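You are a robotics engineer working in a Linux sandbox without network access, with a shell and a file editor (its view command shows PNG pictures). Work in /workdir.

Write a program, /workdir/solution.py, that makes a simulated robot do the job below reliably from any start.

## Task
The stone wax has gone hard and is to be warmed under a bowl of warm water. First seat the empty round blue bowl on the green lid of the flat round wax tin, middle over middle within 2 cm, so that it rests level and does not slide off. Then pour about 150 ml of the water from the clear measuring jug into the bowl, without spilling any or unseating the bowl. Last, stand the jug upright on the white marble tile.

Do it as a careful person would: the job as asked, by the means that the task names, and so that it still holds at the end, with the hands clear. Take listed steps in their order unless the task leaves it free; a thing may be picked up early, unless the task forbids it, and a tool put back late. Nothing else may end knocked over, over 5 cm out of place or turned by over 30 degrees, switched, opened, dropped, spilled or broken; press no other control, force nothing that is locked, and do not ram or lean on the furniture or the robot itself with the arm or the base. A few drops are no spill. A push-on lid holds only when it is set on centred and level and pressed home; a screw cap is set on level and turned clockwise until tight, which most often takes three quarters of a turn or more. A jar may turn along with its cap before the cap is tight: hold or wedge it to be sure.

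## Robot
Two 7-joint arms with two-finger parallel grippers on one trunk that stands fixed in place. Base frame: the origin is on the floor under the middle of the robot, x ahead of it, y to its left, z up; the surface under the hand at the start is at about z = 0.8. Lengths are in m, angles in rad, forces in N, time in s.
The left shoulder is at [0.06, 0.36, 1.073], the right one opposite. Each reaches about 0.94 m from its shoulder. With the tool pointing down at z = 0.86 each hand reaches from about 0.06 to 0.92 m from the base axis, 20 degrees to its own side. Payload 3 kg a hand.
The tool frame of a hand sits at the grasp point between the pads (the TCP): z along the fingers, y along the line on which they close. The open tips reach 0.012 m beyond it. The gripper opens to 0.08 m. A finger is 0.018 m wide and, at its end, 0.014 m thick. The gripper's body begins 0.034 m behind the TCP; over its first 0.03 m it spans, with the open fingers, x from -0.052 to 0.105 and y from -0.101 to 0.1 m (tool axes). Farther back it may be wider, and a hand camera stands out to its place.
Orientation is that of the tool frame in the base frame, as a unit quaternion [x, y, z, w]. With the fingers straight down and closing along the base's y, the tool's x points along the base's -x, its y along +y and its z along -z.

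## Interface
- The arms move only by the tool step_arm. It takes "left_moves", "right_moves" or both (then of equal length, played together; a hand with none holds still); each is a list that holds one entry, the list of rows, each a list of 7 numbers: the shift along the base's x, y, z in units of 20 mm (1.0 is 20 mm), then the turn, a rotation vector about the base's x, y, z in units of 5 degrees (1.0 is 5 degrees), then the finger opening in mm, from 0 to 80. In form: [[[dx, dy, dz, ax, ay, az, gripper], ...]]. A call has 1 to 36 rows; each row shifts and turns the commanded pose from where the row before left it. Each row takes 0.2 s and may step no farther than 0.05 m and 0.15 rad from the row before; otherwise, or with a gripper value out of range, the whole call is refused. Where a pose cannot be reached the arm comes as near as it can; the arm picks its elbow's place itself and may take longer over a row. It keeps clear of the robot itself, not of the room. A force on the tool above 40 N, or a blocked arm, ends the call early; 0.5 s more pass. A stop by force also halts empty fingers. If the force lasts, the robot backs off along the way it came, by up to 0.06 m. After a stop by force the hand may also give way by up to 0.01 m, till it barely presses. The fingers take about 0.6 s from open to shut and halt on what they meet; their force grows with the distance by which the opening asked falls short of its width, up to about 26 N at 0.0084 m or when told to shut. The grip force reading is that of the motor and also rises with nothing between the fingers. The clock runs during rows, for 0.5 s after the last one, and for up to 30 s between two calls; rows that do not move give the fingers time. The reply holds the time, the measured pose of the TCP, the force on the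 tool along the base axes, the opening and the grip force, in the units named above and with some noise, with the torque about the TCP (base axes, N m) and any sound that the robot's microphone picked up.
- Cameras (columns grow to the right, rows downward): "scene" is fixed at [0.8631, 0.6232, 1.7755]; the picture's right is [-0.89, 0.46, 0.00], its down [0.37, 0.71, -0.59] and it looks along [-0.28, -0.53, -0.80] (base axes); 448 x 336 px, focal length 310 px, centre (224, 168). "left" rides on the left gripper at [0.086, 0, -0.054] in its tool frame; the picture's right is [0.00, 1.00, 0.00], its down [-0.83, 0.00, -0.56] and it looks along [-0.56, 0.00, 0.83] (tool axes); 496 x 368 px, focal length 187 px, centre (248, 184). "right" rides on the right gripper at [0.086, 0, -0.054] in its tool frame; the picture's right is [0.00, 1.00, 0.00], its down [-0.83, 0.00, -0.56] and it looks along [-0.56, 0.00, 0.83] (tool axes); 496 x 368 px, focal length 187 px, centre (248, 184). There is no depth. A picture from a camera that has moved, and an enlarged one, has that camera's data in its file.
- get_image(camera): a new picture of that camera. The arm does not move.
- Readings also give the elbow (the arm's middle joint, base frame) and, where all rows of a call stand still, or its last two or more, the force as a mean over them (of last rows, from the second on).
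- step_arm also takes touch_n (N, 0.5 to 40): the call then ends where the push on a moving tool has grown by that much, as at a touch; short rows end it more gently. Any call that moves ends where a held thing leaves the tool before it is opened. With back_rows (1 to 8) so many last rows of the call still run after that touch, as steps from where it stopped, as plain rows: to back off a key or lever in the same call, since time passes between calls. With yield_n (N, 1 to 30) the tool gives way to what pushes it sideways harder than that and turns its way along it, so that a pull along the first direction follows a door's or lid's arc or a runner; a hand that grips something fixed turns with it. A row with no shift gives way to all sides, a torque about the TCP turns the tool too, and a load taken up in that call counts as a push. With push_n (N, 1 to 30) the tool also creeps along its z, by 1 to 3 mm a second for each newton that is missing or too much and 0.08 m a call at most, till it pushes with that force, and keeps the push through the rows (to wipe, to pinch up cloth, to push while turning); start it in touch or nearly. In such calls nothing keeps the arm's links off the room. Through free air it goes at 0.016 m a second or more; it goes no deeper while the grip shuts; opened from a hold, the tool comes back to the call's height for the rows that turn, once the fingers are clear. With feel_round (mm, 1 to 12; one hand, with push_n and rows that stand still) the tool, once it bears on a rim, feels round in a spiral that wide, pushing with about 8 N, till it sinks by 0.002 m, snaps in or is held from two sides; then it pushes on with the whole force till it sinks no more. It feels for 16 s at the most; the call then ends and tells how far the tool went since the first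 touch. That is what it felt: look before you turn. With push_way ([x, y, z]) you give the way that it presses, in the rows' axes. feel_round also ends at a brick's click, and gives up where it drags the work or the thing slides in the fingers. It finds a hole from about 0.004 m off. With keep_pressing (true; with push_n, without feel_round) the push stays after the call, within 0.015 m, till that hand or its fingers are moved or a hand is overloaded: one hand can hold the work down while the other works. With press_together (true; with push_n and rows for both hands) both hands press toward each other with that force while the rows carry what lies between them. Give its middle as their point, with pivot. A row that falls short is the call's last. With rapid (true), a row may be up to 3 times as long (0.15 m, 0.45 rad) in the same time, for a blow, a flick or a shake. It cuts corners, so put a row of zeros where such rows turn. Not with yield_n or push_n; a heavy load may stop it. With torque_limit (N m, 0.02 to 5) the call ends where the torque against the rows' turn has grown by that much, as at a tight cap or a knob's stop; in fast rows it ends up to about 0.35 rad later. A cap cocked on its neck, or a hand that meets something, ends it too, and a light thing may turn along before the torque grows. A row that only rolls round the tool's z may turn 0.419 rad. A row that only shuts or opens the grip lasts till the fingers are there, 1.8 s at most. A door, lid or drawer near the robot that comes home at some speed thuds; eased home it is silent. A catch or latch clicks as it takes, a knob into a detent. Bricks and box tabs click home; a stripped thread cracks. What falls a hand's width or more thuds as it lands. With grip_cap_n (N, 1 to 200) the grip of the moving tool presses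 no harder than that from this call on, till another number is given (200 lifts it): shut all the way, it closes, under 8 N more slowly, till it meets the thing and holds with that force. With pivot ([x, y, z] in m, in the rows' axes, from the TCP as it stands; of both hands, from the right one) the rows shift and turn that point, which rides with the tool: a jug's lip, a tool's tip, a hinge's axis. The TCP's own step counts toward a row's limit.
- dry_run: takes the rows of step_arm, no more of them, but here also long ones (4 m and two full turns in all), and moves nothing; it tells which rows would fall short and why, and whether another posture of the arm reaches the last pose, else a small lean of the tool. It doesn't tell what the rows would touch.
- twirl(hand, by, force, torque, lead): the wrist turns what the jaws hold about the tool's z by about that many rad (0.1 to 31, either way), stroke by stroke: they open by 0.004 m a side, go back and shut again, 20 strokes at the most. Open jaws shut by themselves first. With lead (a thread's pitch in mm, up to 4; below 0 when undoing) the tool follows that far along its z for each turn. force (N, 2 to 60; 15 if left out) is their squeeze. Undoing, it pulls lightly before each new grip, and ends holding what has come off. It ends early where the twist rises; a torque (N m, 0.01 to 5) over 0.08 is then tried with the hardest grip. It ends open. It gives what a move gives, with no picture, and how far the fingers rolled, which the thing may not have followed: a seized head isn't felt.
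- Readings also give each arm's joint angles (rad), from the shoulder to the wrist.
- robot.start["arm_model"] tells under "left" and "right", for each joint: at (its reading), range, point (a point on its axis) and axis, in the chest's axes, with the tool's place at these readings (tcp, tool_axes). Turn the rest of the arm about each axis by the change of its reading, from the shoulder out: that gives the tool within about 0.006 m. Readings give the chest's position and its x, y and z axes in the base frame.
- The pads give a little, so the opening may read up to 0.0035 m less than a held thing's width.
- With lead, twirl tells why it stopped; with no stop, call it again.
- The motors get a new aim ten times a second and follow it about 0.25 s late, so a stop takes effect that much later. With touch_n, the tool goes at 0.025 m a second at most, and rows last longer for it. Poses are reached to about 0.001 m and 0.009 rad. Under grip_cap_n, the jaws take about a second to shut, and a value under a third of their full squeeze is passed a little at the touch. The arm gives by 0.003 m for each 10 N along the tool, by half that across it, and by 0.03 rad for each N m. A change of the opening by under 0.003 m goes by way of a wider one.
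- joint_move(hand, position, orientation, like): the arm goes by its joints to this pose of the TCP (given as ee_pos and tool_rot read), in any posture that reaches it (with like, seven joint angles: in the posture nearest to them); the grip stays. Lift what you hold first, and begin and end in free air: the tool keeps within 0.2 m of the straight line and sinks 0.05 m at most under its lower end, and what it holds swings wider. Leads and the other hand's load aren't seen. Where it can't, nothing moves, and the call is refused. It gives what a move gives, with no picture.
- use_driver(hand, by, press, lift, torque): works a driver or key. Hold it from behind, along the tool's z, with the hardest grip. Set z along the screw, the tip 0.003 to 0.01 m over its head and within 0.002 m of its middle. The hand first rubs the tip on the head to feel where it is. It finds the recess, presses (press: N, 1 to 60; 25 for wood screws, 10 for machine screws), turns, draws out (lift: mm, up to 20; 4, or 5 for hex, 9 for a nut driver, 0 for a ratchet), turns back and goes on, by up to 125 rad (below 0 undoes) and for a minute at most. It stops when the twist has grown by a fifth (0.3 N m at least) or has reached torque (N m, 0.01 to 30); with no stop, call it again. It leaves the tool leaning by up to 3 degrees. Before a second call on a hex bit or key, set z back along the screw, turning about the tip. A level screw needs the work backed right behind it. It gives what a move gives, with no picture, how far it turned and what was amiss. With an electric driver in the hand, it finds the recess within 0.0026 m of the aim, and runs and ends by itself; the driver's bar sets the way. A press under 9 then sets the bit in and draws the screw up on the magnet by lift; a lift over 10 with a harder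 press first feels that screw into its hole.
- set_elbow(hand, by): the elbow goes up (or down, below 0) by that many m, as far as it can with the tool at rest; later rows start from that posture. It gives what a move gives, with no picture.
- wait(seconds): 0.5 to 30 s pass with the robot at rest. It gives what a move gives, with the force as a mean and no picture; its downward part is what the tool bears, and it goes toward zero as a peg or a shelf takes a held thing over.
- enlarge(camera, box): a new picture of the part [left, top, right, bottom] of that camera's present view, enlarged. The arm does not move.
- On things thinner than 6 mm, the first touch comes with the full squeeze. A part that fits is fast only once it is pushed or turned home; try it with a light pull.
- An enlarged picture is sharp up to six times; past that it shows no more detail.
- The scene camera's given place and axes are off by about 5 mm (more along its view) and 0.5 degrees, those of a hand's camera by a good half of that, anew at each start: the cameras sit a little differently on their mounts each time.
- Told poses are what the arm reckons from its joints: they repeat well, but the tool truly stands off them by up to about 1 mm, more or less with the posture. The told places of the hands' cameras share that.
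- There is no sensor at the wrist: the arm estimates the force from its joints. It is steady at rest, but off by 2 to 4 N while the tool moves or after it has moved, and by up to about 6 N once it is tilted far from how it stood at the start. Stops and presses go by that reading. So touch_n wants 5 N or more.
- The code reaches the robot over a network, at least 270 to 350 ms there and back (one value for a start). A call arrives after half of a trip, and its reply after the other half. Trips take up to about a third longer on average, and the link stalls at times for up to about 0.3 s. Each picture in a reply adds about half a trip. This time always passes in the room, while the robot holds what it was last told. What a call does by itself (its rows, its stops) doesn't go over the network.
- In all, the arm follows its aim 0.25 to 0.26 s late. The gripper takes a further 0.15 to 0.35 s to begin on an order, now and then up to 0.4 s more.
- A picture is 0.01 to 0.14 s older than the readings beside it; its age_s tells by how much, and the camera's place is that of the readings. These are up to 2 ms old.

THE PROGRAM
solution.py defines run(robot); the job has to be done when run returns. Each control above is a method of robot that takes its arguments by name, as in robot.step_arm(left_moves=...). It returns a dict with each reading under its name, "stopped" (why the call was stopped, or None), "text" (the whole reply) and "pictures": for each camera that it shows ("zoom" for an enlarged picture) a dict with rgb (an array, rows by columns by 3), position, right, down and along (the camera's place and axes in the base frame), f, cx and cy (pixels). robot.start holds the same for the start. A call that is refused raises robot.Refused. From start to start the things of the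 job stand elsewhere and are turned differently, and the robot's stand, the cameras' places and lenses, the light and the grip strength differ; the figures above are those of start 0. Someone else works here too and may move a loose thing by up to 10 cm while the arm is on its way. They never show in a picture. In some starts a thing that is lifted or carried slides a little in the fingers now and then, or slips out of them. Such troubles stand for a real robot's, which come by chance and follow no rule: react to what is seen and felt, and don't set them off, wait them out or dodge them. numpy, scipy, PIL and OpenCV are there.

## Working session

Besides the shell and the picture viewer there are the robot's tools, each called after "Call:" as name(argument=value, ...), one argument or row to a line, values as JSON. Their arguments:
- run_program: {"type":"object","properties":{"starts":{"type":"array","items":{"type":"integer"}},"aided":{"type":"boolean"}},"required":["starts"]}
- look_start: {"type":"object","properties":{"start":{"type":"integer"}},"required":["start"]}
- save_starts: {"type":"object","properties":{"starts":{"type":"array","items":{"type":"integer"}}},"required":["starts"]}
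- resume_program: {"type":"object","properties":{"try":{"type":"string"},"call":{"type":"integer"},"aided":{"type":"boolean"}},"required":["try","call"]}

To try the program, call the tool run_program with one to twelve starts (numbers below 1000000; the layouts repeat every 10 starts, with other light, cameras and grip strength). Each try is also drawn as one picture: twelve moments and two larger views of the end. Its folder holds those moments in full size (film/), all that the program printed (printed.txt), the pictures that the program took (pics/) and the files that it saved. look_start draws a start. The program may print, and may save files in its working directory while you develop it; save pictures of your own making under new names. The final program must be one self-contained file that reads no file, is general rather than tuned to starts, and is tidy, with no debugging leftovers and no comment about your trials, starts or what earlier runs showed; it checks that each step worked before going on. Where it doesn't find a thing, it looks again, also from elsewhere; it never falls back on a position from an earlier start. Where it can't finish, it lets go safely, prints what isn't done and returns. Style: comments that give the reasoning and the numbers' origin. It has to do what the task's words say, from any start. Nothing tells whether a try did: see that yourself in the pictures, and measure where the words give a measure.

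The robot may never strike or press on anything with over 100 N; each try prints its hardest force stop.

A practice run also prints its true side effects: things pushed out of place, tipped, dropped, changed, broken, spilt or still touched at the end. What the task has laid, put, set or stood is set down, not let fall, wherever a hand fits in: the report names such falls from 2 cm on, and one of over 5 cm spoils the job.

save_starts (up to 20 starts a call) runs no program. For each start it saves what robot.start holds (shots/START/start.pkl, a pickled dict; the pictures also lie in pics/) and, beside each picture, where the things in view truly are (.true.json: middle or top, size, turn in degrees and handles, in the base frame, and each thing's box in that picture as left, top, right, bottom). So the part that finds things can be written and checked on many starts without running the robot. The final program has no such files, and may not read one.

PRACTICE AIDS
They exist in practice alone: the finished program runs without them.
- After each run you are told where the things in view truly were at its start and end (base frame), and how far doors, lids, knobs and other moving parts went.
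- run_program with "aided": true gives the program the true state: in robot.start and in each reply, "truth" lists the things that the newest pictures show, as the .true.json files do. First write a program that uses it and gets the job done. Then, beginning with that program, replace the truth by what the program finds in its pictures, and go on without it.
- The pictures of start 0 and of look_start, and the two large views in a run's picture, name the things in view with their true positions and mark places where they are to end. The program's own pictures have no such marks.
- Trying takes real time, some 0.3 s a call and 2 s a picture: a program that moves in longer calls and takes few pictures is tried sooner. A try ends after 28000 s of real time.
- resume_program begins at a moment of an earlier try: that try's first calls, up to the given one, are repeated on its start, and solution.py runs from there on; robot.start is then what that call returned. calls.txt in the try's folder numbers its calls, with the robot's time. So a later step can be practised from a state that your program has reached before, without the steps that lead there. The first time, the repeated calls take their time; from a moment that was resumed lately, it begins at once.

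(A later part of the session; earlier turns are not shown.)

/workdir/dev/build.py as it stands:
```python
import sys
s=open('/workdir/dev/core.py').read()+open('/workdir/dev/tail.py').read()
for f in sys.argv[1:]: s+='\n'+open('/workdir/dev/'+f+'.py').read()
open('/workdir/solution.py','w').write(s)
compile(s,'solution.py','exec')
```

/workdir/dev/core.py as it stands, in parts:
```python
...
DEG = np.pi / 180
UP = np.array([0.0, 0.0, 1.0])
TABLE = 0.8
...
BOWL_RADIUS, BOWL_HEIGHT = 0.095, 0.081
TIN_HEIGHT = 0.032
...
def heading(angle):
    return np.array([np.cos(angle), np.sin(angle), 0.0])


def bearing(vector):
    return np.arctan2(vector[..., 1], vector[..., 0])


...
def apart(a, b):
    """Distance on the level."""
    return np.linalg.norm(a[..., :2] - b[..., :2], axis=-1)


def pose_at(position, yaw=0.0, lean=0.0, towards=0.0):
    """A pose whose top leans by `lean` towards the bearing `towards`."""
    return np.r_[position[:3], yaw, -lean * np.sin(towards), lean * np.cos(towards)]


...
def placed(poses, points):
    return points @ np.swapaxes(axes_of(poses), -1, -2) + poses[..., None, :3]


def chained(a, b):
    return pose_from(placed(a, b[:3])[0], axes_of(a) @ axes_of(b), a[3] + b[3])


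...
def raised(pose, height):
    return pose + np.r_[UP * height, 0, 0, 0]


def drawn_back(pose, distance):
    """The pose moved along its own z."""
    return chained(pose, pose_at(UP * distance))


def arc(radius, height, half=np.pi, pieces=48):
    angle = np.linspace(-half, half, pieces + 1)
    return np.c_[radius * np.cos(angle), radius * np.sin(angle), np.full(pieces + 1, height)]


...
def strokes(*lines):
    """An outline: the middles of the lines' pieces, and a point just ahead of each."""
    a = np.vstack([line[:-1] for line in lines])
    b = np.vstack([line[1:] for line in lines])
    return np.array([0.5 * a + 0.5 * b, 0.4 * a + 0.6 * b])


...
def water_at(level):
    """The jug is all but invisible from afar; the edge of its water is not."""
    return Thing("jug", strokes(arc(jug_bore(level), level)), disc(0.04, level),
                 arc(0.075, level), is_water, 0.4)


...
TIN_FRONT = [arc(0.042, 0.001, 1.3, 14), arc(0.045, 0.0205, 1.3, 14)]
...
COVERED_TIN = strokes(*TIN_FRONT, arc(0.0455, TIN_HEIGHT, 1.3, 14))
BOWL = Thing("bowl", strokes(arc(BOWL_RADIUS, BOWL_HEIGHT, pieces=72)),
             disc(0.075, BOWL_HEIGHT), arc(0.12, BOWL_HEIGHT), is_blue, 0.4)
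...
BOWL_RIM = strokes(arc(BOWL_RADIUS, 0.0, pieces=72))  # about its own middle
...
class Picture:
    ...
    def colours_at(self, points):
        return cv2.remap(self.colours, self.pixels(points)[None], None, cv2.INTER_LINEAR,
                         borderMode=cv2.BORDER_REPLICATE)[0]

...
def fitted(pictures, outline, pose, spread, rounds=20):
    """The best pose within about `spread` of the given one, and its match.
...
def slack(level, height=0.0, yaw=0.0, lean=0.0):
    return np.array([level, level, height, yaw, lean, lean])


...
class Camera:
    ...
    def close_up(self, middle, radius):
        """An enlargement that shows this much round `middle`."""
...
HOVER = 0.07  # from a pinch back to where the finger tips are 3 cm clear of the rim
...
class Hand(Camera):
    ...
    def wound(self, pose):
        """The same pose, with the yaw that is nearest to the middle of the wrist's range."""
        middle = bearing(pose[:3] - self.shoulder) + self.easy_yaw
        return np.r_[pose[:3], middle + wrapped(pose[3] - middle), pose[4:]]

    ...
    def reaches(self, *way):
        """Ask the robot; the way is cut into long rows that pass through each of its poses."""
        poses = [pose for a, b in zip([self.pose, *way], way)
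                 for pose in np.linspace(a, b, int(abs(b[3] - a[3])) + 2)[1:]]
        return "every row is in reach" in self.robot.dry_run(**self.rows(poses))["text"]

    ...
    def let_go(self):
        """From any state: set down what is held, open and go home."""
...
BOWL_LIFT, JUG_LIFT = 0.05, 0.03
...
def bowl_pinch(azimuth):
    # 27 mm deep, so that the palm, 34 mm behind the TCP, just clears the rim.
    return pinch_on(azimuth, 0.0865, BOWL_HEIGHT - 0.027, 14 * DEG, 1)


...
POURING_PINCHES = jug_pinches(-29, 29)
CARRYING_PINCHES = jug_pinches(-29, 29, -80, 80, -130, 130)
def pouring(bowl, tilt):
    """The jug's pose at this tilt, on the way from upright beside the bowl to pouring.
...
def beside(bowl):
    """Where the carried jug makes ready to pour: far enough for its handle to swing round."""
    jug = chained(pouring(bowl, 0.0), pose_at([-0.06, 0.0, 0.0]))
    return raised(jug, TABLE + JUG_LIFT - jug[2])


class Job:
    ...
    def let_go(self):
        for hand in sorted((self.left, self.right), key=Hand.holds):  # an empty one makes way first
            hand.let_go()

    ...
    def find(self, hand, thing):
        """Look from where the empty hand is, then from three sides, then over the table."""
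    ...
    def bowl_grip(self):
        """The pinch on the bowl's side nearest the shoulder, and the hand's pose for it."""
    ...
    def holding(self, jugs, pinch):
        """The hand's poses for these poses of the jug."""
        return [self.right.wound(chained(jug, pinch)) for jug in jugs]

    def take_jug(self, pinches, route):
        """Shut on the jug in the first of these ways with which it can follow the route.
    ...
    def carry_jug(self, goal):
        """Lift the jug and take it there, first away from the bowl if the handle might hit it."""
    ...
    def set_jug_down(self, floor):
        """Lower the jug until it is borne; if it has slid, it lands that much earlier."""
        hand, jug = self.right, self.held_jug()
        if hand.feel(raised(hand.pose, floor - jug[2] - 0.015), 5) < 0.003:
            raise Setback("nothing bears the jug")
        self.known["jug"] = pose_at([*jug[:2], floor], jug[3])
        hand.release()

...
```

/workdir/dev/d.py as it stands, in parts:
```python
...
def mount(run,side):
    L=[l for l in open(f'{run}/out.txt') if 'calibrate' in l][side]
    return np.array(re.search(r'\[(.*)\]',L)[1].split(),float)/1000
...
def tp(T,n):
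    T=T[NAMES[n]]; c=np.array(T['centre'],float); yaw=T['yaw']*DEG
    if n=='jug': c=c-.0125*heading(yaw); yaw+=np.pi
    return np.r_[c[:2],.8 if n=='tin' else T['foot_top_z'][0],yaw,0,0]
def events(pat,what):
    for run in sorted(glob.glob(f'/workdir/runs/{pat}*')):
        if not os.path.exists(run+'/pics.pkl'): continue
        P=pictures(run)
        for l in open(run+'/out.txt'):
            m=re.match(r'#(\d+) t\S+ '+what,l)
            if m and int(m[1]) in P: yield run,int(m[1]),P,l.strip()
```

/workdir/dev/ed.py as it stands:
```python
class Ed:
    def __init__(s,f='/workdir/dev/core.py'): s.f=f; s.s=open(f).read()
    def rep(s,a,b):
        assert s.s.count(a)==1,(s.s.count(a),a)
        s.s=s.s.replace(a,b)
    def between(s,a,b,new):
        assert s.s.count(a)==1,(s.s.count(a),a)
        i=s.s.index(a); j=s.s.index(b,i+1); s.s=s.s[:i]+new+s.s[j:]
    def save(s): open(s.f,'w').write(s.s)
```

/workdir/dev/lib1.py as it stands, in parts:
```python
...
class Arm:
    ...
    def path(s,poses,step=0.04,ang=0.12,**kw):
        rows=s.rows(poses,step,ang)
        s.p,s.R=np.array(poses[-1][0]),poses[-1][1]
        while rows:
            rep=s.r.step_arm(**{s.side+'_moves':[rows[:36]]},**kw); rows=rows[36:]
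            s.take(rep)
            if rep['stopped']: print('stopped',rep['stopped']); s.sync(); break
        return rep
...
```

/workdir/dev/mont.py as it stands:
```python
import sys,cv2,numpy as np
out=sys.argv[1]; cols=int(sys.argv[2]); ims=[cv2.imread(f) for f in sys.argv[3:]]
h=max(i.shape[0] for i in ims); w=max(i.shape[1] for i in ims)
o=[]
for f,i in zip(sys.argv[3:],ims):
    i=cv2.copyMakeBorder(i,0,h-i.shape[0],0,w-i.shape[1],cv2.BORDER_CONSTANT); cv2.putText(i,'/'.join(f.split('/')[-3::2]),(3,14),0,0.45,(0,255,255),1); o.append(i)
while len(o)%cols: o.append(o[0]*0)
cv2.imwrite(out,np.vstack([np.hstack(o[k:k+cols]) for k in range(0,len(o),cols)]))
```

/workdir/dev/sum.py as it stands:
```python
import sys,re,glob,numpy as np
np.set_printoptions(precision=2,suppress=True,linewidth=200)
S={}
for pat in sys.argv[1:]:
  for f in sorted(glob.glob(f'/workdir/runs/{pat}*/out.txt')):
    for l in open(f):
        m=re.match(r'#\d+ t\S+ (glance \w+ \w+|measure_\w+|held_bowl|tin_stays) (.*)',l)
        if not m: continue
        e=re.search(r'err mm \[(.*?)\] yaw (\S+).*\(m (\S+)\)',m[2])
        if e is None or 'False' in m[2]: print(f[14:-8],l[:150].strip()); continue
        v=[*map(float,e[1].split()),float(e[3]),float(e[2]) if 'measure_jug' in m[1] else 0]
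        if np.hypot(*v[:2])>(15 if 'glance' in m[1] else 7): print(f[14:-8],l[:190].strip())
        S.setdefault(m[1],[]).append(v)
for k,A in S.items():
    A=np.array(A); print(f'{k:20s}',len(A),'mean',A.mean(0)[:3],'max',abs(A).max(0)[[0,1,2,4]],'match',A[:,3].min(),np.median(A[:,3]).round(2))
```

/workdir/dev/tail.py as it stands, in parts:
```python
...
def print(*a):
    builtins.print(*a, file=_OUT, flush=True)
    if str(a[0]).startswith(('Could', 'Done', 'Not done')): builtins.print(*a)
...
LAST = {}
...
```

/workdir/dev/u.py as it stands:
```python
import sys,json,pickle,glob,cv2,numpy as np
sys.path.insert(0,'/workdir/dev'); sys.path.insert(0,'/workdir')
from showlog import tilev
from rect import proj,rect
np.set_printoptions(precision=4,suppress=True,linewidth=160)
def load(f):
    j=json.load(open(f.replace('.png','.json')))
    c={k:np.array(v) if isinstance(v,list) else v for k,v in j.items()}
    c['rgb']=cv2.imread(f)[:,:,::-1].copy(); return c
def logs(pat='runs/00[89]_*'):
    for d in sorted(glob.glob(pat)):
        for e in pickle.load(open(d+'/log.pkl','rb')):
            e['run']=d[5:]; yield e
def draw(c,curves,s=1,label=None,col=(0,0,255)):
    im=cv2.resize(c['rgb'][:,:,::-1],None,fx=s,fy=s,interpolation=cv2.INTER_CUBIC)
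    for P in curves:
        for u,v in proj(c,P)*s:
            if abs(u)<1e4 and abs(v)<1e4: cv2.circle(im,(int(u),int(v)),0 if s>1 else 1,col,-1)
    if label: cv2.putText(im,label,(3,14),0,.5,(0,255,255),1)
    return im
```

```bash
cd /workdir; for s in 20 22 25 26 28 31 33; do echo == $s $(grep -m1 OFFSET runs/024_start$s/out.txt); awk '/induced/{p=1} p' runs/024_start$s/out.txt | grep -E "glance left|measure_bowl|held_bowl|Could|survey" | sed -E 's/pinch \[[^]]*\]//' | cut -c1-150; done
```

```text
== 20 OFFSET 0.055 40
Could not seat the bowl: induced.
#39 t72.2 glance left bowl [0.6435 0.1618 0.832 ] lean 0.0 | err mm [-77.5  59.8  60. ] yaw 120 true tilt 22.0 (m 0.40)
#44 t85.9 glance left bowl None (m 0.37)
#47 t91.5 glance left bowl [0.7398 0.0974 0.8   ] lean 0.0 | err mm [18.8 -4.6 28. ] yaw 142 true tilt 22.0 (m 0.58)
#48 t91.5 measure_bowl [0.7104 0.09   0.8201] lean 22.7 | err mm [-10.6 -12.   48.1] yaw -10 true tilt 22.0 (m 0.90)
#50 t97.5 glance left bowl [0.7125 0.0876 0.8201] lean 22.7 | err mm [ -8.5 -14.4  48.1] yaw 87 true tilt 22.0 (m 0.78)
#51 t97.5 measure_bowl [0.7117 0.0888 0.8214] lean 22.0 | err mm [ -9.3 -13.2  49.4] yaw -10 true tilt 22.0 (m 0.69)
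#62 t117.0 held_bowl  [0.614  0.195  0.8453] lean 3.8 | err mm [-1.  -0.  11.3] yaw -15 true tilt 4.0 (m 0.62)
#65 t123.4 held_bowl  [0.6636 0.0504 0.8506] lean 0.9 | err mm [ 4.6 -0.6  3.6] yaw -15 true tilt 0.0 (m 0.63)
#73 t133.9 glance left bowl [0.6527 0.0471 0.832 ] lean 0.0 | err mm [-0.3 -1.9  1. ] yaw 110 true tilt 0.0 (m 0.78)
#74 t133.9 measure_bowl [0.6534 0.0464 0.832 ] lean 0.0 | err mm [ 0.4 -2.6  1. ] yaw 42 true tilt 0.0 (m 0.80)
#75 t133.9 glance left bowl [0.6529 0.0474 0.832 ] lean 0.0 | err mm [-0.1 -1.6  1. ] yaw 110 true tilt 0.0 (m 0.79)
#76 t133.9 measure_bowl [0.6534 0.0469 0.832 ] lean 0.0 | err mm [ 0.4 -2.1  1. ] yaw 42 true tilt 0.0 (m 0.79)
== 22 OFFSET 0.055 40
Could not seat the bowl: induced.
#31 t58.4 glance left bowl None (m 0.39)
#34 t63.7 glance left bowl [0.797 0.062 0.8  ] lean 0.0 | err mm [11.  3. 24.] yaw 118 true tilt 18.0 (m 0.67)
#40 t81.8 glance left bowl None (m 0.34)
#45 t88.5 glance left bowl [0.7989 0.0562 0.8   ] lean 0.0 | err mm [12.9 -2.8 24. ] yaw 73 true tilt 18.0 (m 0.72)
#46 t88.5 measure_bowl [0.7755 0.0498 0.8176] lean 19.7 | err mm [-10.5  -9.2  41.6] yaw -69 true tilt 18.0 (m 0.94)
#48 t94.4 glance left bowl [0.7767 0.0497 0.8176] lean 19.7 | err mm [-9.3 -9.3 41.6] yaw 29 true tilt 18.0 (m 0.76)
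#49 t94.4 measure_bowl [0.7767 0.05   0.8174] lean 17.9 | err mm [-9.3 -9.  41.4] yaw -69 true tilt 18.0 (m 0.70)
#60 t113.3 held_bowl  [0.6596 0.1466 0.8496] lean 1.9 | err mm [3.6 2.6 4.6] yaw -67 true tilt 2.0 (m 0.60)
#63 t119.6 held_bowl  [ 0.7072 -0.0012  0.8491] lean 0.2 | err mm [2.2 0.8 2.1] yaw -66 true tilt 1.0 (m 0.61)
#71 t130.5 glance left bowl [ 0.7049 -0.0037  0.832 ] lean 0.0 | err mm [-0.1 -2.7  1. ] yaw 54 true tilt 0.0 (m 0.82)
#72 t130.5 measure_bowl [ 0.7049 -0.0014  0.832 ] lean 0.0 | err mm [-0.1 -0.4  1. ] yaw -18 true tilt 0.0 (m 0.84)
#73 t130.5 glance left bowl [ 0.7046 -0.0036  0.832 ] lean 0.0 | err mm [-0.4 -2.6  1. ] yaw 54 true tilt 0.0 (m 0.82)
#74 t130.5 measure_bowl [ 0.7048 -0.0014  0.832 ] lean 0.0 | err mm [-0.2 -0.4  1. ] yaw -18 true tilt 0.0 (m 0.84)
== 25 OFFSET 0.03 20
Could not seat the bowl: induced.
#31 t54.2 glance left bowl None (m 0.39)
#35 t59.8 glance left bowl [ 0.677  -0.1211  0.832 ] lean 0.0 | err mm [-1.  -1.1  1. ] yaw 29 true tilt 0.0 (m 0.98)
#41 t76.5 glance left bowl [ 0.6759 -0.1195  0.832 ] lean 0.0 | err mm [-2.1  0.5  1. ] yaw -2 true tilt 0.0 (m 0.84)
#42 t76.5 measure_bowl [ 0.6763 -0.1204  0.832 ] lean 0.0 | err mm [-1.7 -0.4  1. ] yaw -108 true tilt 0.0 (m 0.88)
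#53 t93.4 held_bowl  [0.5891 0.0104 0.8467] lean 1.7 | err mm [-2.9 -0.6  3.7] yaw -103 true tilt 2.0 (m 0.57)
#56 t99.1 held_bowl  [ 0.6491 -0.1304  0.8511] lean 0.2 | err mm [-1.9 -0.4  1.1] yaw -103 true tilt 0.0 (m 0.63)
#64 t109.6 glance left bowl [ 0.6502 -0.1298  0.832 ] lean 0.0 | err mm [-1.8  1.2  1. ] yaw 1 true tilt 0.0 (m 0.80)
#65 t109.6 measure_bowl [ 0.651  -0.1313  0.832 ] lean 0.0 | err mm [-1.  -0.3  1. ] yaw -77 true tilt 0.0 (m 0.80)
#66 t109.6 glance left bowl [ 0.65   -0.1297  0.832 ] lean 0.0 | err mm [-2.   1.3  1. ] yaw 2 true tilt 0.0 (m 0.81)
#67 t109.6 measure_bowl [ 0.6506 -0.1305  0.832 ] lean 0.0 | err mm [-1.4  0.5  1. ] yaw -77 true tilt 0.0 (m 0.80)
== 26 OFFSET 0.075 160
Could not seat the bowl: induced.
#31 t57.3 glance left bowl [0.6246 0.0251 0.8   ] lean 0.0 | err mm [-20.4   4.1  26. ] yaw 167 true tilt 21.0 (m 0.41)
#36 t71.1 glance left bowl None (m 0.27)
#39 t76.8 glance left bowl [0.6375 0.0229 0.832 ] lean 0.0 | err mm [-7.5  1.9 58. ] yaw -158 true tilt 21.0 (m 0.87)
#40 t76.8 measure_bowl [0.65   0.0137 0.8193] lean 14.5 | err mm [ 5.  -7.3 45.3] yaw 48 true tilt 21.0 (m 0.95)
#42 t83.2 glance left bowl [ 0.7839 -0.1213  0.8   ] lean 0.0 | err mm [ 138.9 -142.3   26. ] yaw 175 true tilt 21.0 (m 0.40)
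#43 t83.2 measure_bowl [ 0.7644 -0.1432  0.8384] lean 9.3 | err mm [ 119.4 -164.2   64.4] yaw 48 true tilt 21.0 (m 0.61)
#45 t87.7 glance left bowl None (m 0.25)
#52 t94.4 glance left bowl [0.64   0.0126 0.8   ] lean 0.0 | err mm [-5.  -8.4 26. ] yaw 150 true tilt 21.0 (m 0.67)
#53 t94.4 measure_bowl [0.6551 0.0125 0.8162] lean 19.4 | err mm [10.1 -8.5 42.2] yaw 48 true tilt 21.0 (m 0.87)
#55 t100.7 glance left bowl [0.6671 0.0061 0.8162] lean 19.4 | err mm [ 22.1 -14.9  42.2] yaw 170 true tilt 21.0 (m 0.48)
#59 t107.5 glance left bowl [0.6555 0.0142 0.8162] lean 19.4 | err mm [10.5 -6.8 42.2] yaw -162 true tilt 21.0 (m 0.91)
#60 t107.5 measure_bowl [0.6377 0.0154 0.8186] lean 8.1 | err mm [-7.3 -5.6 44.6] yaw 48 true tilt 21.0 (m 0.78)
Could not seat the bowl: the bowl is not under the hand.
#63 t114.4 glance left bowl [0.6248 0.0258 0.8   ] lean 0.0 | err mm [-20.2   4.8  26. ] yaw 167 true tilt 21.0 (m 0.41)
#68 t128.3 glance left bowl None (m 0.28)
#71 t134.0 glance left bowl [0.6377 0.0234 0.832 ] lean 0.0 | err mm [-7.3  2.4 58. ] yaw -158 true tilt 21.0 (m 0.87)
#72 t134.0 measure_bowl [0.6552 0.0198 0.82  ] lean 17.4 | err mm [10.2 -1.2 46. ] yaw 48 true tilt 21.0 (m 0.94)
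#74 t140.4 glance left bowl [0.6547 0.0216 0.82  ] lean 17.4 | err mm [ 9.7  0.6 46. ] yaw 175 true tilt 21.0 (m 0.60)
#75 t140.4 measure_bowl [0.6545 0.0191 0.8215] lean 17.9 | err mm [ 9.5 -1.9 47.5] yaw 48 true tilt 21.0 (m 0.67)
#86 t159.2 held_bowl  [0.6832 0.1449 0.8404] lean 2.9 | err mm [-0.8  1.9  8.4] yaw 43 true tilt 3.0 (m 0.65)
#89 t165.1 held_bowl  [ 0.7327 -0.0026  0.8507] lean 0.2 | err mm [-0.3 -0.6  2.7] yaw 42 true tilt 0.0 (m 0.68)
#97 t175.6 glance left bowl [ 0.7339 -0.0002  0.832 ] lean 0.0 | err mm [-0.1 -0.2  1. ] yaw 161 true tilt 0.0 (m 0.74)
#98 t175.6 measure_bowl [0.7334 0.0005 0.832 ] lean 0.0 | err mm [-0.6  0.5  1. ] yaw 86 true tilt 0.0 (m 0.77)
#99 t175.6 glance left bowl [0.7336 0.0005 0.832 ] lean 0.0 | err mm [-0.4  0.5  1. ] yaw 162 true tilt 0.0 (m 0.77)
#100 t175.6 measure_bowl [0.7338 0.0002 0.832 ] lean 0.0 | err mm [-0.2  0.2  1. ] yaw 86 true tilt 0.0 (m 0.76)
== 28 OFFSET 0.06 110
Could not seat the bowl: induced.
#31 t55.0 glance left bowl [0.6672 0.0516 0.8   ] lean 0.0 | err mm [-10.8  12.6  24. ] yaw 130 true tilt 19.0 (m 0.63)
#36 t68.1 glance left bowl [ 0.7463 -0.0884  0.8   ] lean 0.0 | err mm [  68.3 -127.4   24. ] yaw 124 true tilt 19.0 (m 0.45)
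#37 t68.1 measure_bowl [ 0.7134 -0.1115  0.8317] lean 17.3 | err mm [  35.4 -150.5   55.7] yaw 6 true tilt 19.0 (m 0.76)
#39 t72.3 glance left bowl None (m 0.36)
#44 t77.8 glance left bowl [0.6761 0.0366 0.832 ] lean 0.0 | err mm [-1.9 -2.4 56. ] yaw -167 true tilt 19.0 (m 0.73)
#45 t77.8 measure_bowl [0.6861 0.0291 0.8186] lean 19.7 | err mm [ 8.1 -9.9 42.6] yaw 6 true tilt 19.0 (m 0.94)
#47 t83.9 glance left bowl [0.6856 0.0264 0.8186] lean 19.7 | err mm [  7.6 -12.6  42.6] yaw 122 true tilt 19.0 (m 0.81)
#48 t83.9 measure_bowl [0.6842 0.0269 0.8197] lean 18.3 | err mm [  6.2 -12.1  43.7] yaw 6 true tilt 19.0 (m 0.73)
#59 t102.4 held_bowl  [0.6527 0.0866 0.8419] lean 1.7 | err mm [-0.3 -0.4  3.9] yaw 15 true tilt 2.0 (m 0.64)
#62 t108.4 held_bowl  [ 0.7179 -0.0508  0.8507] lean 0.3 | err mm [ 2.9 -0.8  1.7] yaw 16 true tilt 1.0 (m 0.62)
#69 t117.6 glance left bowl [ 0.7145 -0.0501  0.832 ] lean 0.0 | err mm [0.5 0.9 1. ] yaw 127 true tilt 0.0 (m 0.81)
#70 t117.6 measure_bowl [ 0.7147 -0.05    0.832 ] lean 0.0 | err mm [0.7 1.  1. ] yaw 50 true tilt 0.0 (m 0.84)
#71 t117.6 glance left bowl [ 0.7145 -0.0505  0.832 ] lean 0.0 | err mm [0.5 0.5 1. ] yaw 126 true tilt 0.0 (m 0.81)
#72 t117.6 measure_bowl [ 0.7146 -0.05    0.832 ] lean 0.0 | err mm [0.6 1.  1. ] yaw 50 true tilt 0.0 (m 0.84)
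== 31 OFFSET 0.075 200
Could not seat the bowl: induced.
#32 t60.1 glance left bowl None (m 0.33)
#35 t64.5 glance left bowl [0.5641 0.0831 0.8   ] lean 0.0 | err mm [-0.9 -7.9 16. ] yaw 154 true tilt 20.0 (m 0.59)
#41 t82.9 glance left bowl None (m 0.27)
#44 t88.5 glance left bowl [0.5633 0.0882 0.8   ] lean 0.0 | err mm [-1.7 -2.8 16. ] yaw -138 true tilt 20.0 (m 0.69)
#45 t88.5 measure_bowl [0.576  0.0966 0.8213] lean 19.6 | err mm [11.   5.6 37.3] yaw 69 true tilt 20.0 (m 0.93)
#47 t94.9 glance left bowl [0.5764 0.0981 0.8213] lean 19.6 | err mm [11.4  7.1 37.3] yaw -153 true tilt 20.0 (m 0.74)
#48 t94.9 measure_bowl [0.5767 0.0975 0.8206] lean 19.5 | err mm [11.7  6.5 36.6] yaw 69 true tilt 20.0 (m 0.78)
#59 t114.1 held_bowl  [0.6031 0.2678 0.8444] lean 2.0 | err mm [ 0.1 -0.2  4.4] yaw 65 true tilt 2.0 (m 0.64)
#62 t119.8 held_bowl  [0.65   0.1242 0.8503] lean 0.4 | err mm [-0.  -0.8  1.3] yaw 65 true tilt 0.0 (m 0.65)
#69 t128.7 glance left bowl [0.6507 0.123  0.832 ] lean 0.0 | err mm [ 1.7 -0.   1. ] yaw -176 true tilt 0.0 (m 0.75)
#70 t128.7 measure_bowl [0.6506 0.123  0.832 ] lean 0.0 | err mm [1.6 0.  1. ] yaw 112 true tilt 0.0 (m 0.78)
#71 t128.7 glance left bowl [0.6507 0.1228 0.832 ] lean 0.0 | err mm [ 1.7 -0.2  1. ] yaw -176 true tilt 0.0 (m 0.75)
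#72 t128.7 measure_bowl [0.6505 0.1231 0.832 ] lean 0.0 | err mm [1.5 0.1 1. ] yaw 112 true tilt 0.0 (m 0.77)
== 33 OFFSET 0.065 290
Could not seat the bowl: induced.
#35 t60.8 glance left bowl None (m 0.26)
#39 t66.3 glance left bowl [ 0.7403 -0.1441  0.8   ] lean 0.0 | err mm [  2.3 -12.1  25. ] yaw -50 true tilt 20.0 (m 0.62)
#45 t83.8 glance left bowl None (m 0.33)
#51 t90.4 glance left bowl [ 0.7399 -0.143   0.8   ] lean 0.0 | err mm [  1.9 -11.   25. ] yaw -51 true tilt 20.0 (m 0.63)
#52 t90.4 measure_bowl [ 0.7305 -0.1219  0.8179] lean 19.5 | err mm [-7.5 10.1 42.9] yaw -173 true tilt 20.0 (m 0.89)
#54 t95.9 glance left bowl [ 0.7316 -0.1201  0.8179] lean 19.5 | err mm [-6.4 11.9 42.9] yaw -71 true tilt 20.0 (m 0.75)
#55 t95.9 measure_bowl [ 0.7309 -0.1199  0.8183] lean 19.3 | err mm [-7.1 12.1 43.3] yaw -173 true tilt 20.0 (m 0.78)
#66 t114.3 held_bowl  [0.6602 0.1054 0.8499] lean 2.9 | err mm [3.2 5.4 8.9] yaw -176 true tilt 3.0 (m 0.56)
#69 t120.2 held_bowl  [ 0.7049 -0.048   0.8495] lean 0.4 | err mm [ 5.9 -0.   3.5] yaw -177 true tilt 1.0 (m 0.53)
#77 t130.4 glance left bowl [ 0.6976 -0.0452  0.832 ] lean 0.0 | err mm [-1.4  1.8  1. ] yaw -67 true tilt 0.0 (m 0.69)
#78 t130.4 measure_bowl [ 0.6969 -0.045   0.832 ] lean 0.0 | err mm [-2.1  2.   1. ] yaw -135 true tilt 0.0 (m 0.68)
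#79 t130.4 glance left bowl [ 0.6975 -0.0448  0.832 ] lean 0.0 | err mm [-1.5  2.2  1. ] yaw -67 true tilt 0.0 (m 0.68)
#80 t130.4 measure_bowl [ 0.6968 -0.0451  0.832 ] lean 0.0 | err mm [-2.2  1.9  1. ] yaw -135 true tilt 0.0 (m 0.70)
```

```bash
cd /workdir; cat > /tmp/e.py <<'E'
import sys; sys.path.insert(0,'/workdir/dev')
from ed import Ed
e=Ed()
e.rep('''def is_blue(inside, _outside):
    return inside[2] - inside[0] > 0.3
''','''def blueness(colour):
    return colour[2] - colour[0]


def is_blue(inside, outside):
    return blueness(inside) > 0.3 > blueness(outside)  # the bowl's floor has blue round it too
''')
e.rep("            and not is_blue(inside, outside))","            and blueness(inside) < 0.3)")
e.rep("abs(inside[2] - inside[0] + 0.05)","abs(blueness(inside) + 0.05)")
e.rep('''            rough = raised(self.find(hand, BOWL), BOWL_HEIGHT)
            rim, match = fitted([hand.close_up(rough, 0.125)], BOWL_RIM, pose_at(rough),
                                slack(0.035, 0.04, lean=0.3), 30)''','''            rough = drawn_back(self.find(hand, BOWL), BOWL_HEIGHT)
            rim, match = fitted([hand.close_up(rough, 0.125)], BOWL_RIM, rough,
                                slack(0.035, 0.04, lean=20 * DEG), 30)''')
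e.rep("half on the tin the bowl leans by 15 deg.","half on the tin the bowl leans by 20 deg.")
e.save()
E
python /tmp/e.py
cat > /tmp/t.py <<'E'
import sys; sys.path.insert(0,'/workdir/dev')
from d import *
o=[];w=[]
for what in ('glance left bowl','survey bowl'):
  for run,n,P,l in events('02[24]',what):
    f,cam,T=P[n]; pic=Picture(load(f),mount(run,0)); t=tp(T,'bowl')
    if T['water bowl']['tilt']>2: continue
    p,m=fitted([pic],BOWL.outline,t,slack(.008,0),5)
    a,b=(np.median(pic.colours_at(placed(p,q)),axis=0) for q in (BOWL.inside,BOWL.outside))
    o.append((m,blueness(a),blueness(b)))
o=np.array(o); print(len(o),o.min(0),o.max(0),np.percentile(o,[5,50,95],axis=0))
for run,n,P,l in events('02[012]','glance right jug'):
    f,cam,T=P[n]; pic=Picture(load(f),mount(run,1)); t=tp(T,'jug'); th=water_at(.04)
    w.append(blueness(np.median(pic.colours_at(placed(t,th.inside)),axis=0)))
print(np.min(w),np.max(w))
E
python /tmp/t.py
cat > dev/near.py <<'E'
# first put the jug near the tin, turned by chance
_ftt = Job.find_the_things
def find_the_things(self):
    _ftt(self)
    if 'done' not in LAST:
        LAST['done'] = 1
        k = int(self.robot.start['pictures']['scene']['rgb'].sum())
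        for j in range(8):
            yaw = (k * 37 + j * 45) % 360
            place = pose_at(self.known['tin'][:3] + .16 * heading(-100 * DEG) + JUG_LIFT * UP, yaw * DEG)
            if self.take_jug(CARRYING_PINCHES, [place]): break
        print('NEAR yaw', yaw)
        self.carry_jug(place); self.set_jug_down(TABLE); self.let_go(); self.known = {}
        _ftt(self)
Job.find_the_things = find_the_things
E
python dev/build.py nopour near
```

```text
82 [ 0.2692  0.41   -0.3005] [0.9759 0.6696 0.5458] [[ 0.6892  0.4604 -0.231 ]
 [ 0.815   0.5484 -0.1316]
 [ 0.9399  0.6558 -0.0176]]
-0.12905264 0.054172993
```

Call:
run_program(
  starts=[39,40,44,46,47],
  aided=true,
)

```text
start 39: the program ran to its end; ended at 196 s after 111 calls; force stops 0; side effects: none; picture: runs/025_start39/film.png
truly, at the start (base frame, m): water bowl middle [0.79, 0.457, 0.84], turned 165.0 degrees; wax tin lid middle [0.695, 0.0, 0.825], turned -90.0 degrees; measuring jug middle [0.611, -0.17, 0.872], turned 95.0 degrees; marble floor tile middle [0.887, -0.172, 0.804], turned 152.0 degrees; stone wax tin middle [0.695, 0.0, 0.814], turned -90.0 degrees
truly, at the end (base frame, m): water bowl middle [0.695, -0.001, 0.872], turned 88.0 degrees; measuring jug middle [0.876, -0.18, 0.881], turned -133.0 degrees; marble floor tile middle [0.887, -0.172, 0.804], turned 152.0 degrees
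truly, parts that move: left bench drawer slides from 0 (shut) to 360 (open) mm: 0 at the start, 0 to 0 on the way, 0 at the end
Done: the bowl sits on the tin with about 150 ml, the jug on the tile.

start 40: the program ran to its end; ended at 218 s after 121 calls; force stops 0; side effects: none; picture: runs/025_start40/film.png
truly, at the start (base frame, m): water bowl middle [0.681, 0.431, 0.84], turned 85.0 degrees; wax tin lid middle [0.653, 0.05, 0.825], turned -90.0 degrees; measuring jug middle [0.617, -0.45, 0.872], turned -19.0 degrees; marble floor tile middle [0.821, -0.174, 0.804], turned 153.0 degrees
truly, at the end (base frame, m): water bowl middle [0.655, 0.051, 0.872], turned 9.0 degrees; wax tin lid middle [0.653, 0.05, 0.825], turned -90.0 degrees; measuring jug middle [0.813, -0.183, 0.881], turned -135.0 degrees; marble floor tile middle [0.821, -0.174, 0.804], turned 153.0 degrees
truly, parts that move: left bench drawer slides from 0 (shut) to 360 (open) mm: 0 at the start, 0 to 0 on the way, 0 at the end; right bench drawer slides from 0 (shut) to 360 (open) mm: 0 at the start, 0 to 0 on the way, 0 at the end
Done: the bowl sits on the tin with about 150 ml, the jug on the tile.

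start 44: the program ran to its end; ended at 202 s after 116 calls; force stops 0; side effects: none; picture: runs/025_start44/film.png
truly, at the start (base frame, m): water bowl middle [0.841, 0.284, 0.84], turned 16.0 degrees; wax tin lid middle [0.706, 0.0, 0.825], turned -90.0 degrees; measuring jug middle [0.65, -0.297, 0.872], turned 6.0 degrees; marble floor tile middle [0.899, -0.223, 0.804], turned -170.0 degrees; stone wax tin middle [0.706, 0.0, 0.814], turned -90.0 degrees
truly, at the end (base frame, m): water bowl middle [0.706, 0.0, 0.872], turned -47.0 degrees; measuring jug middle [0.885, -0.232, 0.881], turned -137.0 degrees; marble floor tile middle [0.899, -0.223, 0.804], turned -170.0 degrees
truly, parts that move: right bench drawer slides from 0 (shut) to 360 (open) mm: 0 at the start, 0 to 0 on the way, 0 at the end; left bench drawer slides from 0 (shut) to 360 (open) mm: 0 at the start, 0 to 0 on the way, 0 at the end
Done: the bowl sits on the tin with about 150 ml, the jug on the tile.

start 46: the program ran to its end; ended at 193 s after 113 calls; force stops 0; side effects: none; picture: runs/025_start46/film.png
truly, at the start (base frame, m): water bowl middle [0.693, 0.369, 0.84], turned 35.0 degrees; wax tin lid middle [0.732, 0.0, 0.825], turned -90.0 degrees; measuring jug middle [0.605, -0.484, 0.872], turned -71.0 degrees; marble floor tile middle [0.936, -0.199, 0.804], turned 68.0 degrees; stone wax tin middle [0.732, 0.0, 0.814], turned -90.0 degrees; right bench drawer middle [0.639, -0.313, 0.682], slid to 0.0 (shut 0.0, open 0.36)
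truly, at the end (base frame, m): water bowl middle [0.732, -0.001, 0.872], turned -38.0 degrees; wax tin lid middle [0.732, 0.0, 0.825], turned -90.0 degrees; measuring jug middle [0.899, -0.211, 0.881], turned -138.0 degrees; marble floor tile middle [0.936, -0.199, 0.804], turned 68.0 degrees
truly, parts that move: right bench drawer slides from 0 (shut) to 360 (open) mm: 0 at the start, 0 to 0 on the way, 0 at the end
Done: the bowl sits on the tin with about 150 ml, the jug on the tile.

start 47: the program ran to its end; ended at 264 s after 158 calls; force stops 0; side effects: none; picture: runs/025_start47/film.png
truly, at the start (base frame, m): water bowl middle [0.721, 0.274, 0.84], turned 120.0 degrees; wax tin lid middle [0.655, 0.05, 0.825], turned -90.0 degrees; measuring jug middle [0.642, -0.346, 0.872], turned 19.0 degrees; marble floor tile middle [0.902, -0.287, 0.804], turned 139.0 degrees; stone wax tin middle [0.655, 0.05, 0.814], turned -90.0 degrees
truly, at the end (base frame, m): water bowl middle [0.655, 0.05, 0.872], turned 16.0 degrees; wax tin lid middle [0.655, 0.05, 0.825], turned -90.0 degrees; measuring jug middle [0.89, -0.296, 0.881], turned -142.0 degrees; marble floor tile middle [0.902, -0.287, 0.804], turned 139.0 degrees
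truly, parts that move: right bench drawer slides from 0 (shut) to 360 (open) mm: 0 at the start, 0 to 0 on the way, 0 at the end; left bench drawer slides from 0 (shut) to 360 (open) mm: 0 at the start, 0 to 0 on the way, 0 at the end
Could not seat the bowl: the tin has not stayed under the bowl.
Done: the bowl sits on the tin with about 150 ml, the jug on the tile.
```

```bash
cd /workdir; python dev/sum.py 025; grep -h NEAR runs/025*/out.txt; grep -B14 -A3 "Could" runs/025_start47/out.txt | cut -c1-190; grep -h tin_stays runs/02[2-5]*/out.txt | sed -E 's/.*tin_stays (\w+).*err mm/\1/' | awk '{print $NF}' | sort | head -8 | xargs
```

```text
025_start47 #73 t121.9 tin_stays False [0.6564 0.0488 0.8   ] lean 0.0 | err mm [ 1.4 -1.2  0. ] yaw -71 true tilt 0.0 (m 0.33)
025_start47 #99 t174.0 tin_stays False [0.6564 0.0489 0.8   ] lean 0.0 | err mm [ 1.4 -1.1  0. ] yaw -70 true tilt 0.0 (m 0.32)
glance right jug     39 mean [-0.77  1.3  -0.23] max [4.8 5.2 9.  0. ] match 0.46 0.7
measure_jug          15 mean [-1.43  1.09  0.  ] max [4.2 3.7 0.  3. ] match 0.33 0.56
glance left bowl     32 mean [ 0.37 -0.46  0.69] max [5.2 2.2 1.  0. ] match 0.69 0.82
glance right tin     12 mean [2.35 1.55 0.  ] max [5.1 5.2 0.  0. ] match 0.65 0.75
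measure_bowl         26 mean [ 0.67 -0.63  0.81] max [2.8 5.4 1.  0. ] match 0.71 0.85
measure_tin          7 mean [ 1.23 -0.14  0.  ] max [2.8 1.8 0.  0. ] match 0.7 0.76
held_bowl            14 mean [0.42 0.29 3.64] max [4.7 3.1 6.7 0. ] match 0.53 0.56
tin_stays            11 mean [ 0.52 -0.13  0.  ] max [2.2 1.4 0.  0. ] match 0.34 0.45
glance right tile    10 mean [ 0.12 -0.1   0.  ] max [2.6 2.1 0.  0. ] match 0.49 0.68
NEAR yaw 161
NEAR yaw 294
NEAR yaw 53
NEAR yaw 128
NEAR yaw 183
   #58 t106.0 left rows 22 [0.5752 0.2726 0.904 ] F [-1.2 -1.4  0.9] w 0.0048 q7 -2.951 
#60 t106.0 glance right tin [0.6586 0.0499 0.8   ] lean 0.0 | err mm [ 3.6 -0.1  0. ] yaw -71 true tilt 0.0 (m 0.65)
#61 t106.0 measure_tin [0.6569 0.0488 0.8   ] lean 0.0 | err mm [ 1.9 -1.2  0. ] yaw -71 true tilt 0.0 (m 0.70)
#63 t106.0 held_bowl pinch [-0.0848  0.0106  0.0536  4.583  -0.0271 -0.2799] [0.6033 0.1939 0.8473] lean 2.2 | err mm [0.3 0.9 6.3] yaw -121 true tilt 2.0 (m 0.56)
   #64 t111.9 left rows 12 [0.6271 0.1292 0.9038] F [-1.5 -0.9 -0.6] w 0.0048 q7 -2.651 
#66 t111.9 held_bowl pinch [-0.0849  0.0116  0.0531  4.5837 -0.0313 -0.2798] [0.6562 0.0483 0.8504] lean 0.2 | err mm [ 1.2 -0.7  1.4] yaw -120 true tilt 0.0 (m 0.56)
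   #67 t114.4 left rows 3 [0.627  0.1296 0.8976] F [-0.2 -0.9 -0.3] w 0.0048 q7 -2.641 
   #68 t116.3 left rows 4 [0.6273 0.1298 0.8857] F [ 0.1 -0.7  1.5] w 0.0048 q7 -2.646 stopped in row 4 (left hand): the force on the tool changed by as much as was asked; the c
   #69 t117.6 left rows 1 [0.6274 0.1299 0.8855] F [ 0.1 -1.3  1.1] w 0.0048 q7 -2.648 stopped in row 1 (left hand): the force on the tool changed by as much as was asked; the c
#70 t117.6 tin_stays True [0.6562 0.0486 0.8   ] lean 0.0 | err mm [ 1.2 -1.4  0. ] yaw -71 true tilt 0.0 (m 0.38)
#70 t117.6 > release left
   #71 t119.7 left rows 2 [0.6274 0.13   0.8855] F [ 0.3 -1.3  0.8] w 0.0296 q7 -2.648 
   #72 t121.9 left rows 7 [0.6202 0.1481 0.9528] F [-0.4 -1.7  0.9] w 0.0296 q7 -2.667 
#73 t121.9 tin_stays False [0.6564 0.0488 0.8   ] lean 0.0 | err mm [ 1.4 -1.2  0. ] yaw -71 true tilt 0.0 (m 0.33)
Could not seat the bowl: the tin has not stayed under the bowl.
#73 t121.9 > let_go left
   #74 t128.8 left rows 28 [0.4493 0.4993 1.1487] F [-1.4 -1.9  0.4] w 0.0296 q7 -0.41 
#74 t128.8 > let_go right
0.32) 0.33) 0.34) 0.35) 0.38) 0.40) 0.41) 0.41)
```

```bash
cd /workdir; cat > /tmp/t.py <<'E'
import sys,os; sys.path.insert(0,'/workdir/dev')
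from d import *
fs=[]
for run,n,P,l in events('02[25]','tin_stays'):
    f,cam,T=P[n]; pic=Picture(load(f),mount(run,1)); t=tp(T,'tin'); t[3]=bearing(pic.eye-t[:3])
    p,m=fitted([pic],COVERED_TIN,t,slack(.008),8)
    o=[fitted([pic],COVERED_TIN,p+np.r_[d*heading(a),0,0,0],slack(.008),6) + (p+np.r_[d*heading(a),0,0,0],) for d in (.015,.03,.05) for a in np.arange(8)*np.pi/4]
    o=np.array([mm if apart(q,c)<.006 else 0 for q,mm,c in o]).reshape(3,8).max(1)
    print(run[-11:],n,f'{m:.2f}','parts',[round(float(pic.match(p[None],strokes(x))[0]),2) for x in (*TIN_FRONT,arc(0.0455, TIN_HEIGHT, 1.3, 14))],'displaced',o.round(2))
    if m<.45: fs.append(f)
os.system('python /workdir/dev/mont.py /tmp/a.png 3 '+' '.join(fs[-6:]))
E
python /tmp/t.py
```

```text
022_start90 26 0.55 parts [0.68, 0.71, 0.26] displaced [0.31 0.   0.2 ]
022_start90 29 0.55 parts [0.66, 0.73, 0.26] displaced [0 0 0]
022_start92 26 0.45 parts [0.59, 0.64, 0.11] displaced [0.26 0.21 0.17]
022_start92 29 0.48 parts [0.64, 0.64, 0.14] displaced [0.3  0.19 0.17]
022_start93 26 0.51 parts [0.65, 0.74, 0.14] displaced [0.   0.24 0.2 ]
022_start93 29 0.49 parts [0.62, 0.72, 0.14] displaced [0.   0.19 0.  ]
022_start94 54 0.62 parts [0.79, 0.77, 0.3] displaced [0.   0.29 0.17]
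022_start94 57 0.64 parts [0.82, 0.77, 0.31] displaced [0.   0.26 0.15]
022_start95 28 0.48 parts [0.54, 0.7, 0.19] displaced [0.3  0.22 0.19]
022_start95 31 0.50 parts [0.57, 0.65, 0.27] displaced [0.33 0.2  0.  ]
022_start96 26 0.45 parts [0.51, 0.66, 0.18] displaced [0.29 0.13 0.19]
022_start96 29 0.42 parts [0.48, 0.67, 0.09] displaced [0.28 0.22 0.22]
022_start97 26 0.56 parts [0.75, 0.74, 0.2] displaced [0.   0.19 0.2 ]
022_start97 29 0.55 parts [0.77, 0.68, 0.21] displaced [0.   0.   0.21]
022_start98 26 0.60 parts [0.73, 0.81, 0.27] displaced [0.42 0.29 0.24]
022_start98 29 0.61 parts [0.68, 0.79, 0.36] displaced [0.   0.27 0.22]
022_start99 26 0.62 parts [0.72, 0.81, 0.33] displaced [0.   0.3  0.24]
022_start99 29 0.63 parts [0.77, 0.8, 0.32] displaced [0.42 0.   0.  ]
025_start39 66 0.51 parts [0.55, 0.73, 0.23] displaced [0.   0.23 0.16]
025_start39 69 0.45 parts [0.46, 0.71, 0.19] displaced [0.27 0.   0.18]
025_start40 76 0.43 parts [0.38, 0.62, 0.3] displaced [0.25 0.22 0.18]
025_start40 79 0.40 parts [0.41, 0.54, 0.26] displaced [0.28 0.16 0.16]
025_start44 71 0.51 parts [0.65, 0.68, 0.21] displaced [0.31 0.   0.08]
025_start44 74 0.52 parts [0.65, 0.71, 0.21] displaced [0.35 0.23 0.2 ]
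025_start46 66 0.58 parts [0.62, 0.77, 0.36] displaced [0.39 0.27 0.24]
025_start46 69 0.59 parts [0.67, 0.79, 0.31] displaced [0.39 0.25 0.22]
025_start47 70 0.38 parts [0.5, 0.51, 0.12] displaced [0.21 0.19 0.16]
025_start47 73 0.32 parts [0.46, 0.47, 0.03] displaced [0.   0.   0.15]
025_start47 99 0.32 parts [0.39, 0.49, 0.08] displaced [0.2  0.17 0.12]
025_start47 113 0.35 parts [0.47, 0.47, 0.09] displaced [0.25 0.14 0.06]
025_start47 116 0.34 parts [0.43, 0.53, 0.05] displaced [0.22 0.   0.16]
```

View /tmp/a.png

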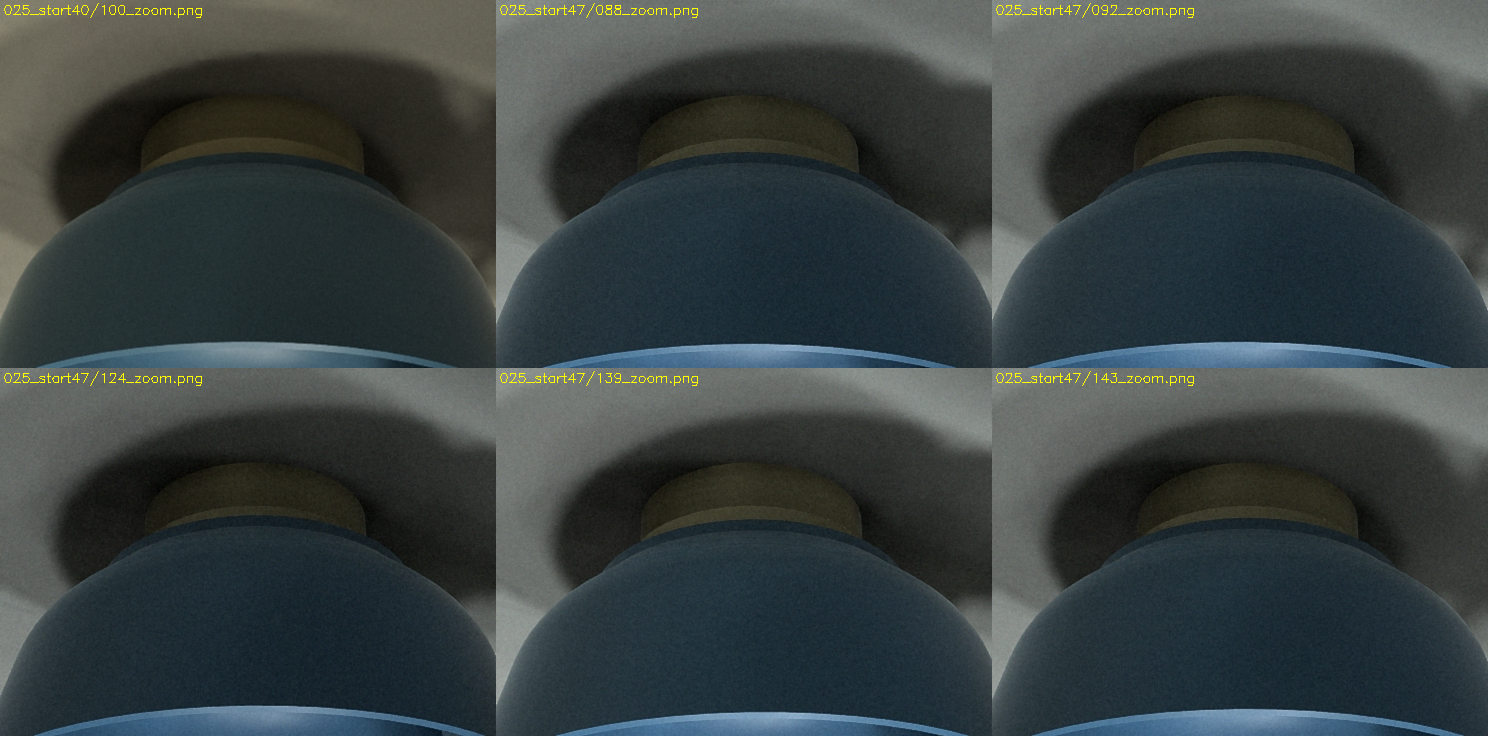

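```bash
cd /workdir; cat > /tmp/t.py <<'E'
import sys,os; sys.path.insert(0,'/workdir/dev')
from d import *
O=strokes(*TIN_FRONT); R=[]
for run,n,P,l in events('0[12][12589]','tin_stays'):
    f,cam,T=P[n]; pic=Picture(load(f),mount(run,1)); t=tp(T,'tin'); t[3]=bearing(pic.eye-t[:3])
    p,m=fitted([pic],O,t,slack(.03),20)
    o=[fitted([pic],O,p+np.r_[d*heading(a),0,0,0],slack(.03),10) + (p+np.r_[d*heading(a),0,0,0],) for d in (.015,.03,.05) for a in np.arange(6)*np.pi/3+t[3]]
    o=np.array([mm if apart(q,c)<.006 else 0 for q,mm,c in o])
    R.append((m,apart(p,t),o.max()))
R=np.array(R); print(len(R)); print(np.sort(R[:,0])[:8],np.sort(R[:,1])[-5:],np.sort(R[:,2])[-8:])
E
python /tmp/t.py
```

```text
57
[0.4411 0.4743 0.477  0.4855 0.4867 0.487  0.5015 0.5048] [0.0039 0.0039 0.0041 0.0041 0.0042] [0. 0. 0. 0. 0. 0. 0. 0.]
```

```bash
cd /workdir; cat > /tmp/e.py <<'E'
import sys; sys.path.insert(0,'/workdir/dev')
from ed import Ed
e=Ed()
e.rep('''COVERED_TIN = strokes(*TIN_FRONT, arc(0.0455, TIN_HEIGHT, 1.3, 14))
''','''COVERED_TIN = strokes(*TIN_FRONT)
''')
e.rep('''        pose, match = fitted([close_up], COVERED_TIN, tin, slack(0.008))
        return match > 0.33 and apart(pose, tin) < 0.006''','''        pose, match = fitted([close_up], COVERED_TIN, tin, slack(0.03))
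        return match > 0.3 and apart(pose, tin) < 0.007  # in the bowl's shadow: 0.45, and 4 mm''')
e.save()
E
python /tmp/e.py
cat > dev/reach.py <<'E'
def HOOK(robot):
    job = Job(robot); job.let_go(); R, L = job.right, job.left
    raw = robot._r; R.robot = L.robot = raw
    for x in (.58, .65, .72, .78):
        o = []
        for y in (-.2, -.1, 0, .1, .2):
            bowl = pose_at([x, y, .832])
            route = [beside(bowl), *[pouring(bowl, t * DEG) for t in (0, 15, 30, 45, 60, 72)]]
            s = ''.join('#' if R.reaches(*job.holding(route, p)) else '.' for p in POURING_PINCHES)
            p = bowl_pinch(0); side = 110 * DEG
            l = L.reaches(*[L.wound(chained(pose_at(bowl[:3] + a * heading(side) + h * UP, side), p)) for a, h in ((.15, .02), (0, .02), (0, 0))])
            o.append(s + ('L' if l else '-'))
        print('tin x', x, o)
    bowl = pose_at([.69, 0, .832])
    route = [beside(bowl), *[pouring(bowl, t * DEG) for t in (0, 15, 30, 45, 60, 72)]]
    for x, y in ((.47, -.3), (.48, -.58), (.68, -.25), (.68, -.58), (.55, -.2)):
        o = []
        for yaw in range(0, 360, 20):
            jug = pose_at([x, y, .8], yaw * DEG); r = '.'
            for i, p in enumerate(POURING_PINCHES):
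                if R.reaches(*job.holding([raised(jug, HOVER), jug, *route], p)): r = str(i); break
            o.append(r)
        print('jug', x, y, ''.join(o))
    for x in (.45, .55, .7, .85, .95):
        o = []
        for y in (.1, .25, .4, .56):
            job.known['bowl'] = pose_at([x, y, .8]); p, g = job.bowl_grip()
            o.append('#' if L.reaches(drawn_back(g, .085), g, raised(g, .05)) else '.')
        print('bowl x', x, ''.join(o))
E
python dev/build.py reach
```

```text
(no output)
```

Call:
run_program(
  starts=[0],
  aided=true,
)

```text
start 0: the program ran to its end; ended at 90 s after 212 calls; force stops 0; side effects: none; picture: runs/026_start0/film.png
truly, at the start (base frame, m): water bowl middle [0.681, 0.431, 0.84], turned 85.0 degrees; wax tin lid middle [0.653, 0.05, 0.825], turned -90.0 degrees; measuring jug middle [0.617, -0.45, 0.872], turned -19.0 degrees; marble floor tile middle [0.821, -0.174, 0.804], turned 153.0 degrees
truly, at the end (base frame, m): water bowl middle [0.681, 0.431, 0.84], turned 85.0 degrees; wax tin lid middle [0.653, 0.05, 0.825], turned -90.0 degrees; measuring jug middle [0.617, -0.45, 0.872], turned -19.0 degrees; marble floor tile middle [0.821, -0.174, 0.804], turned 153.0 degrees
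```

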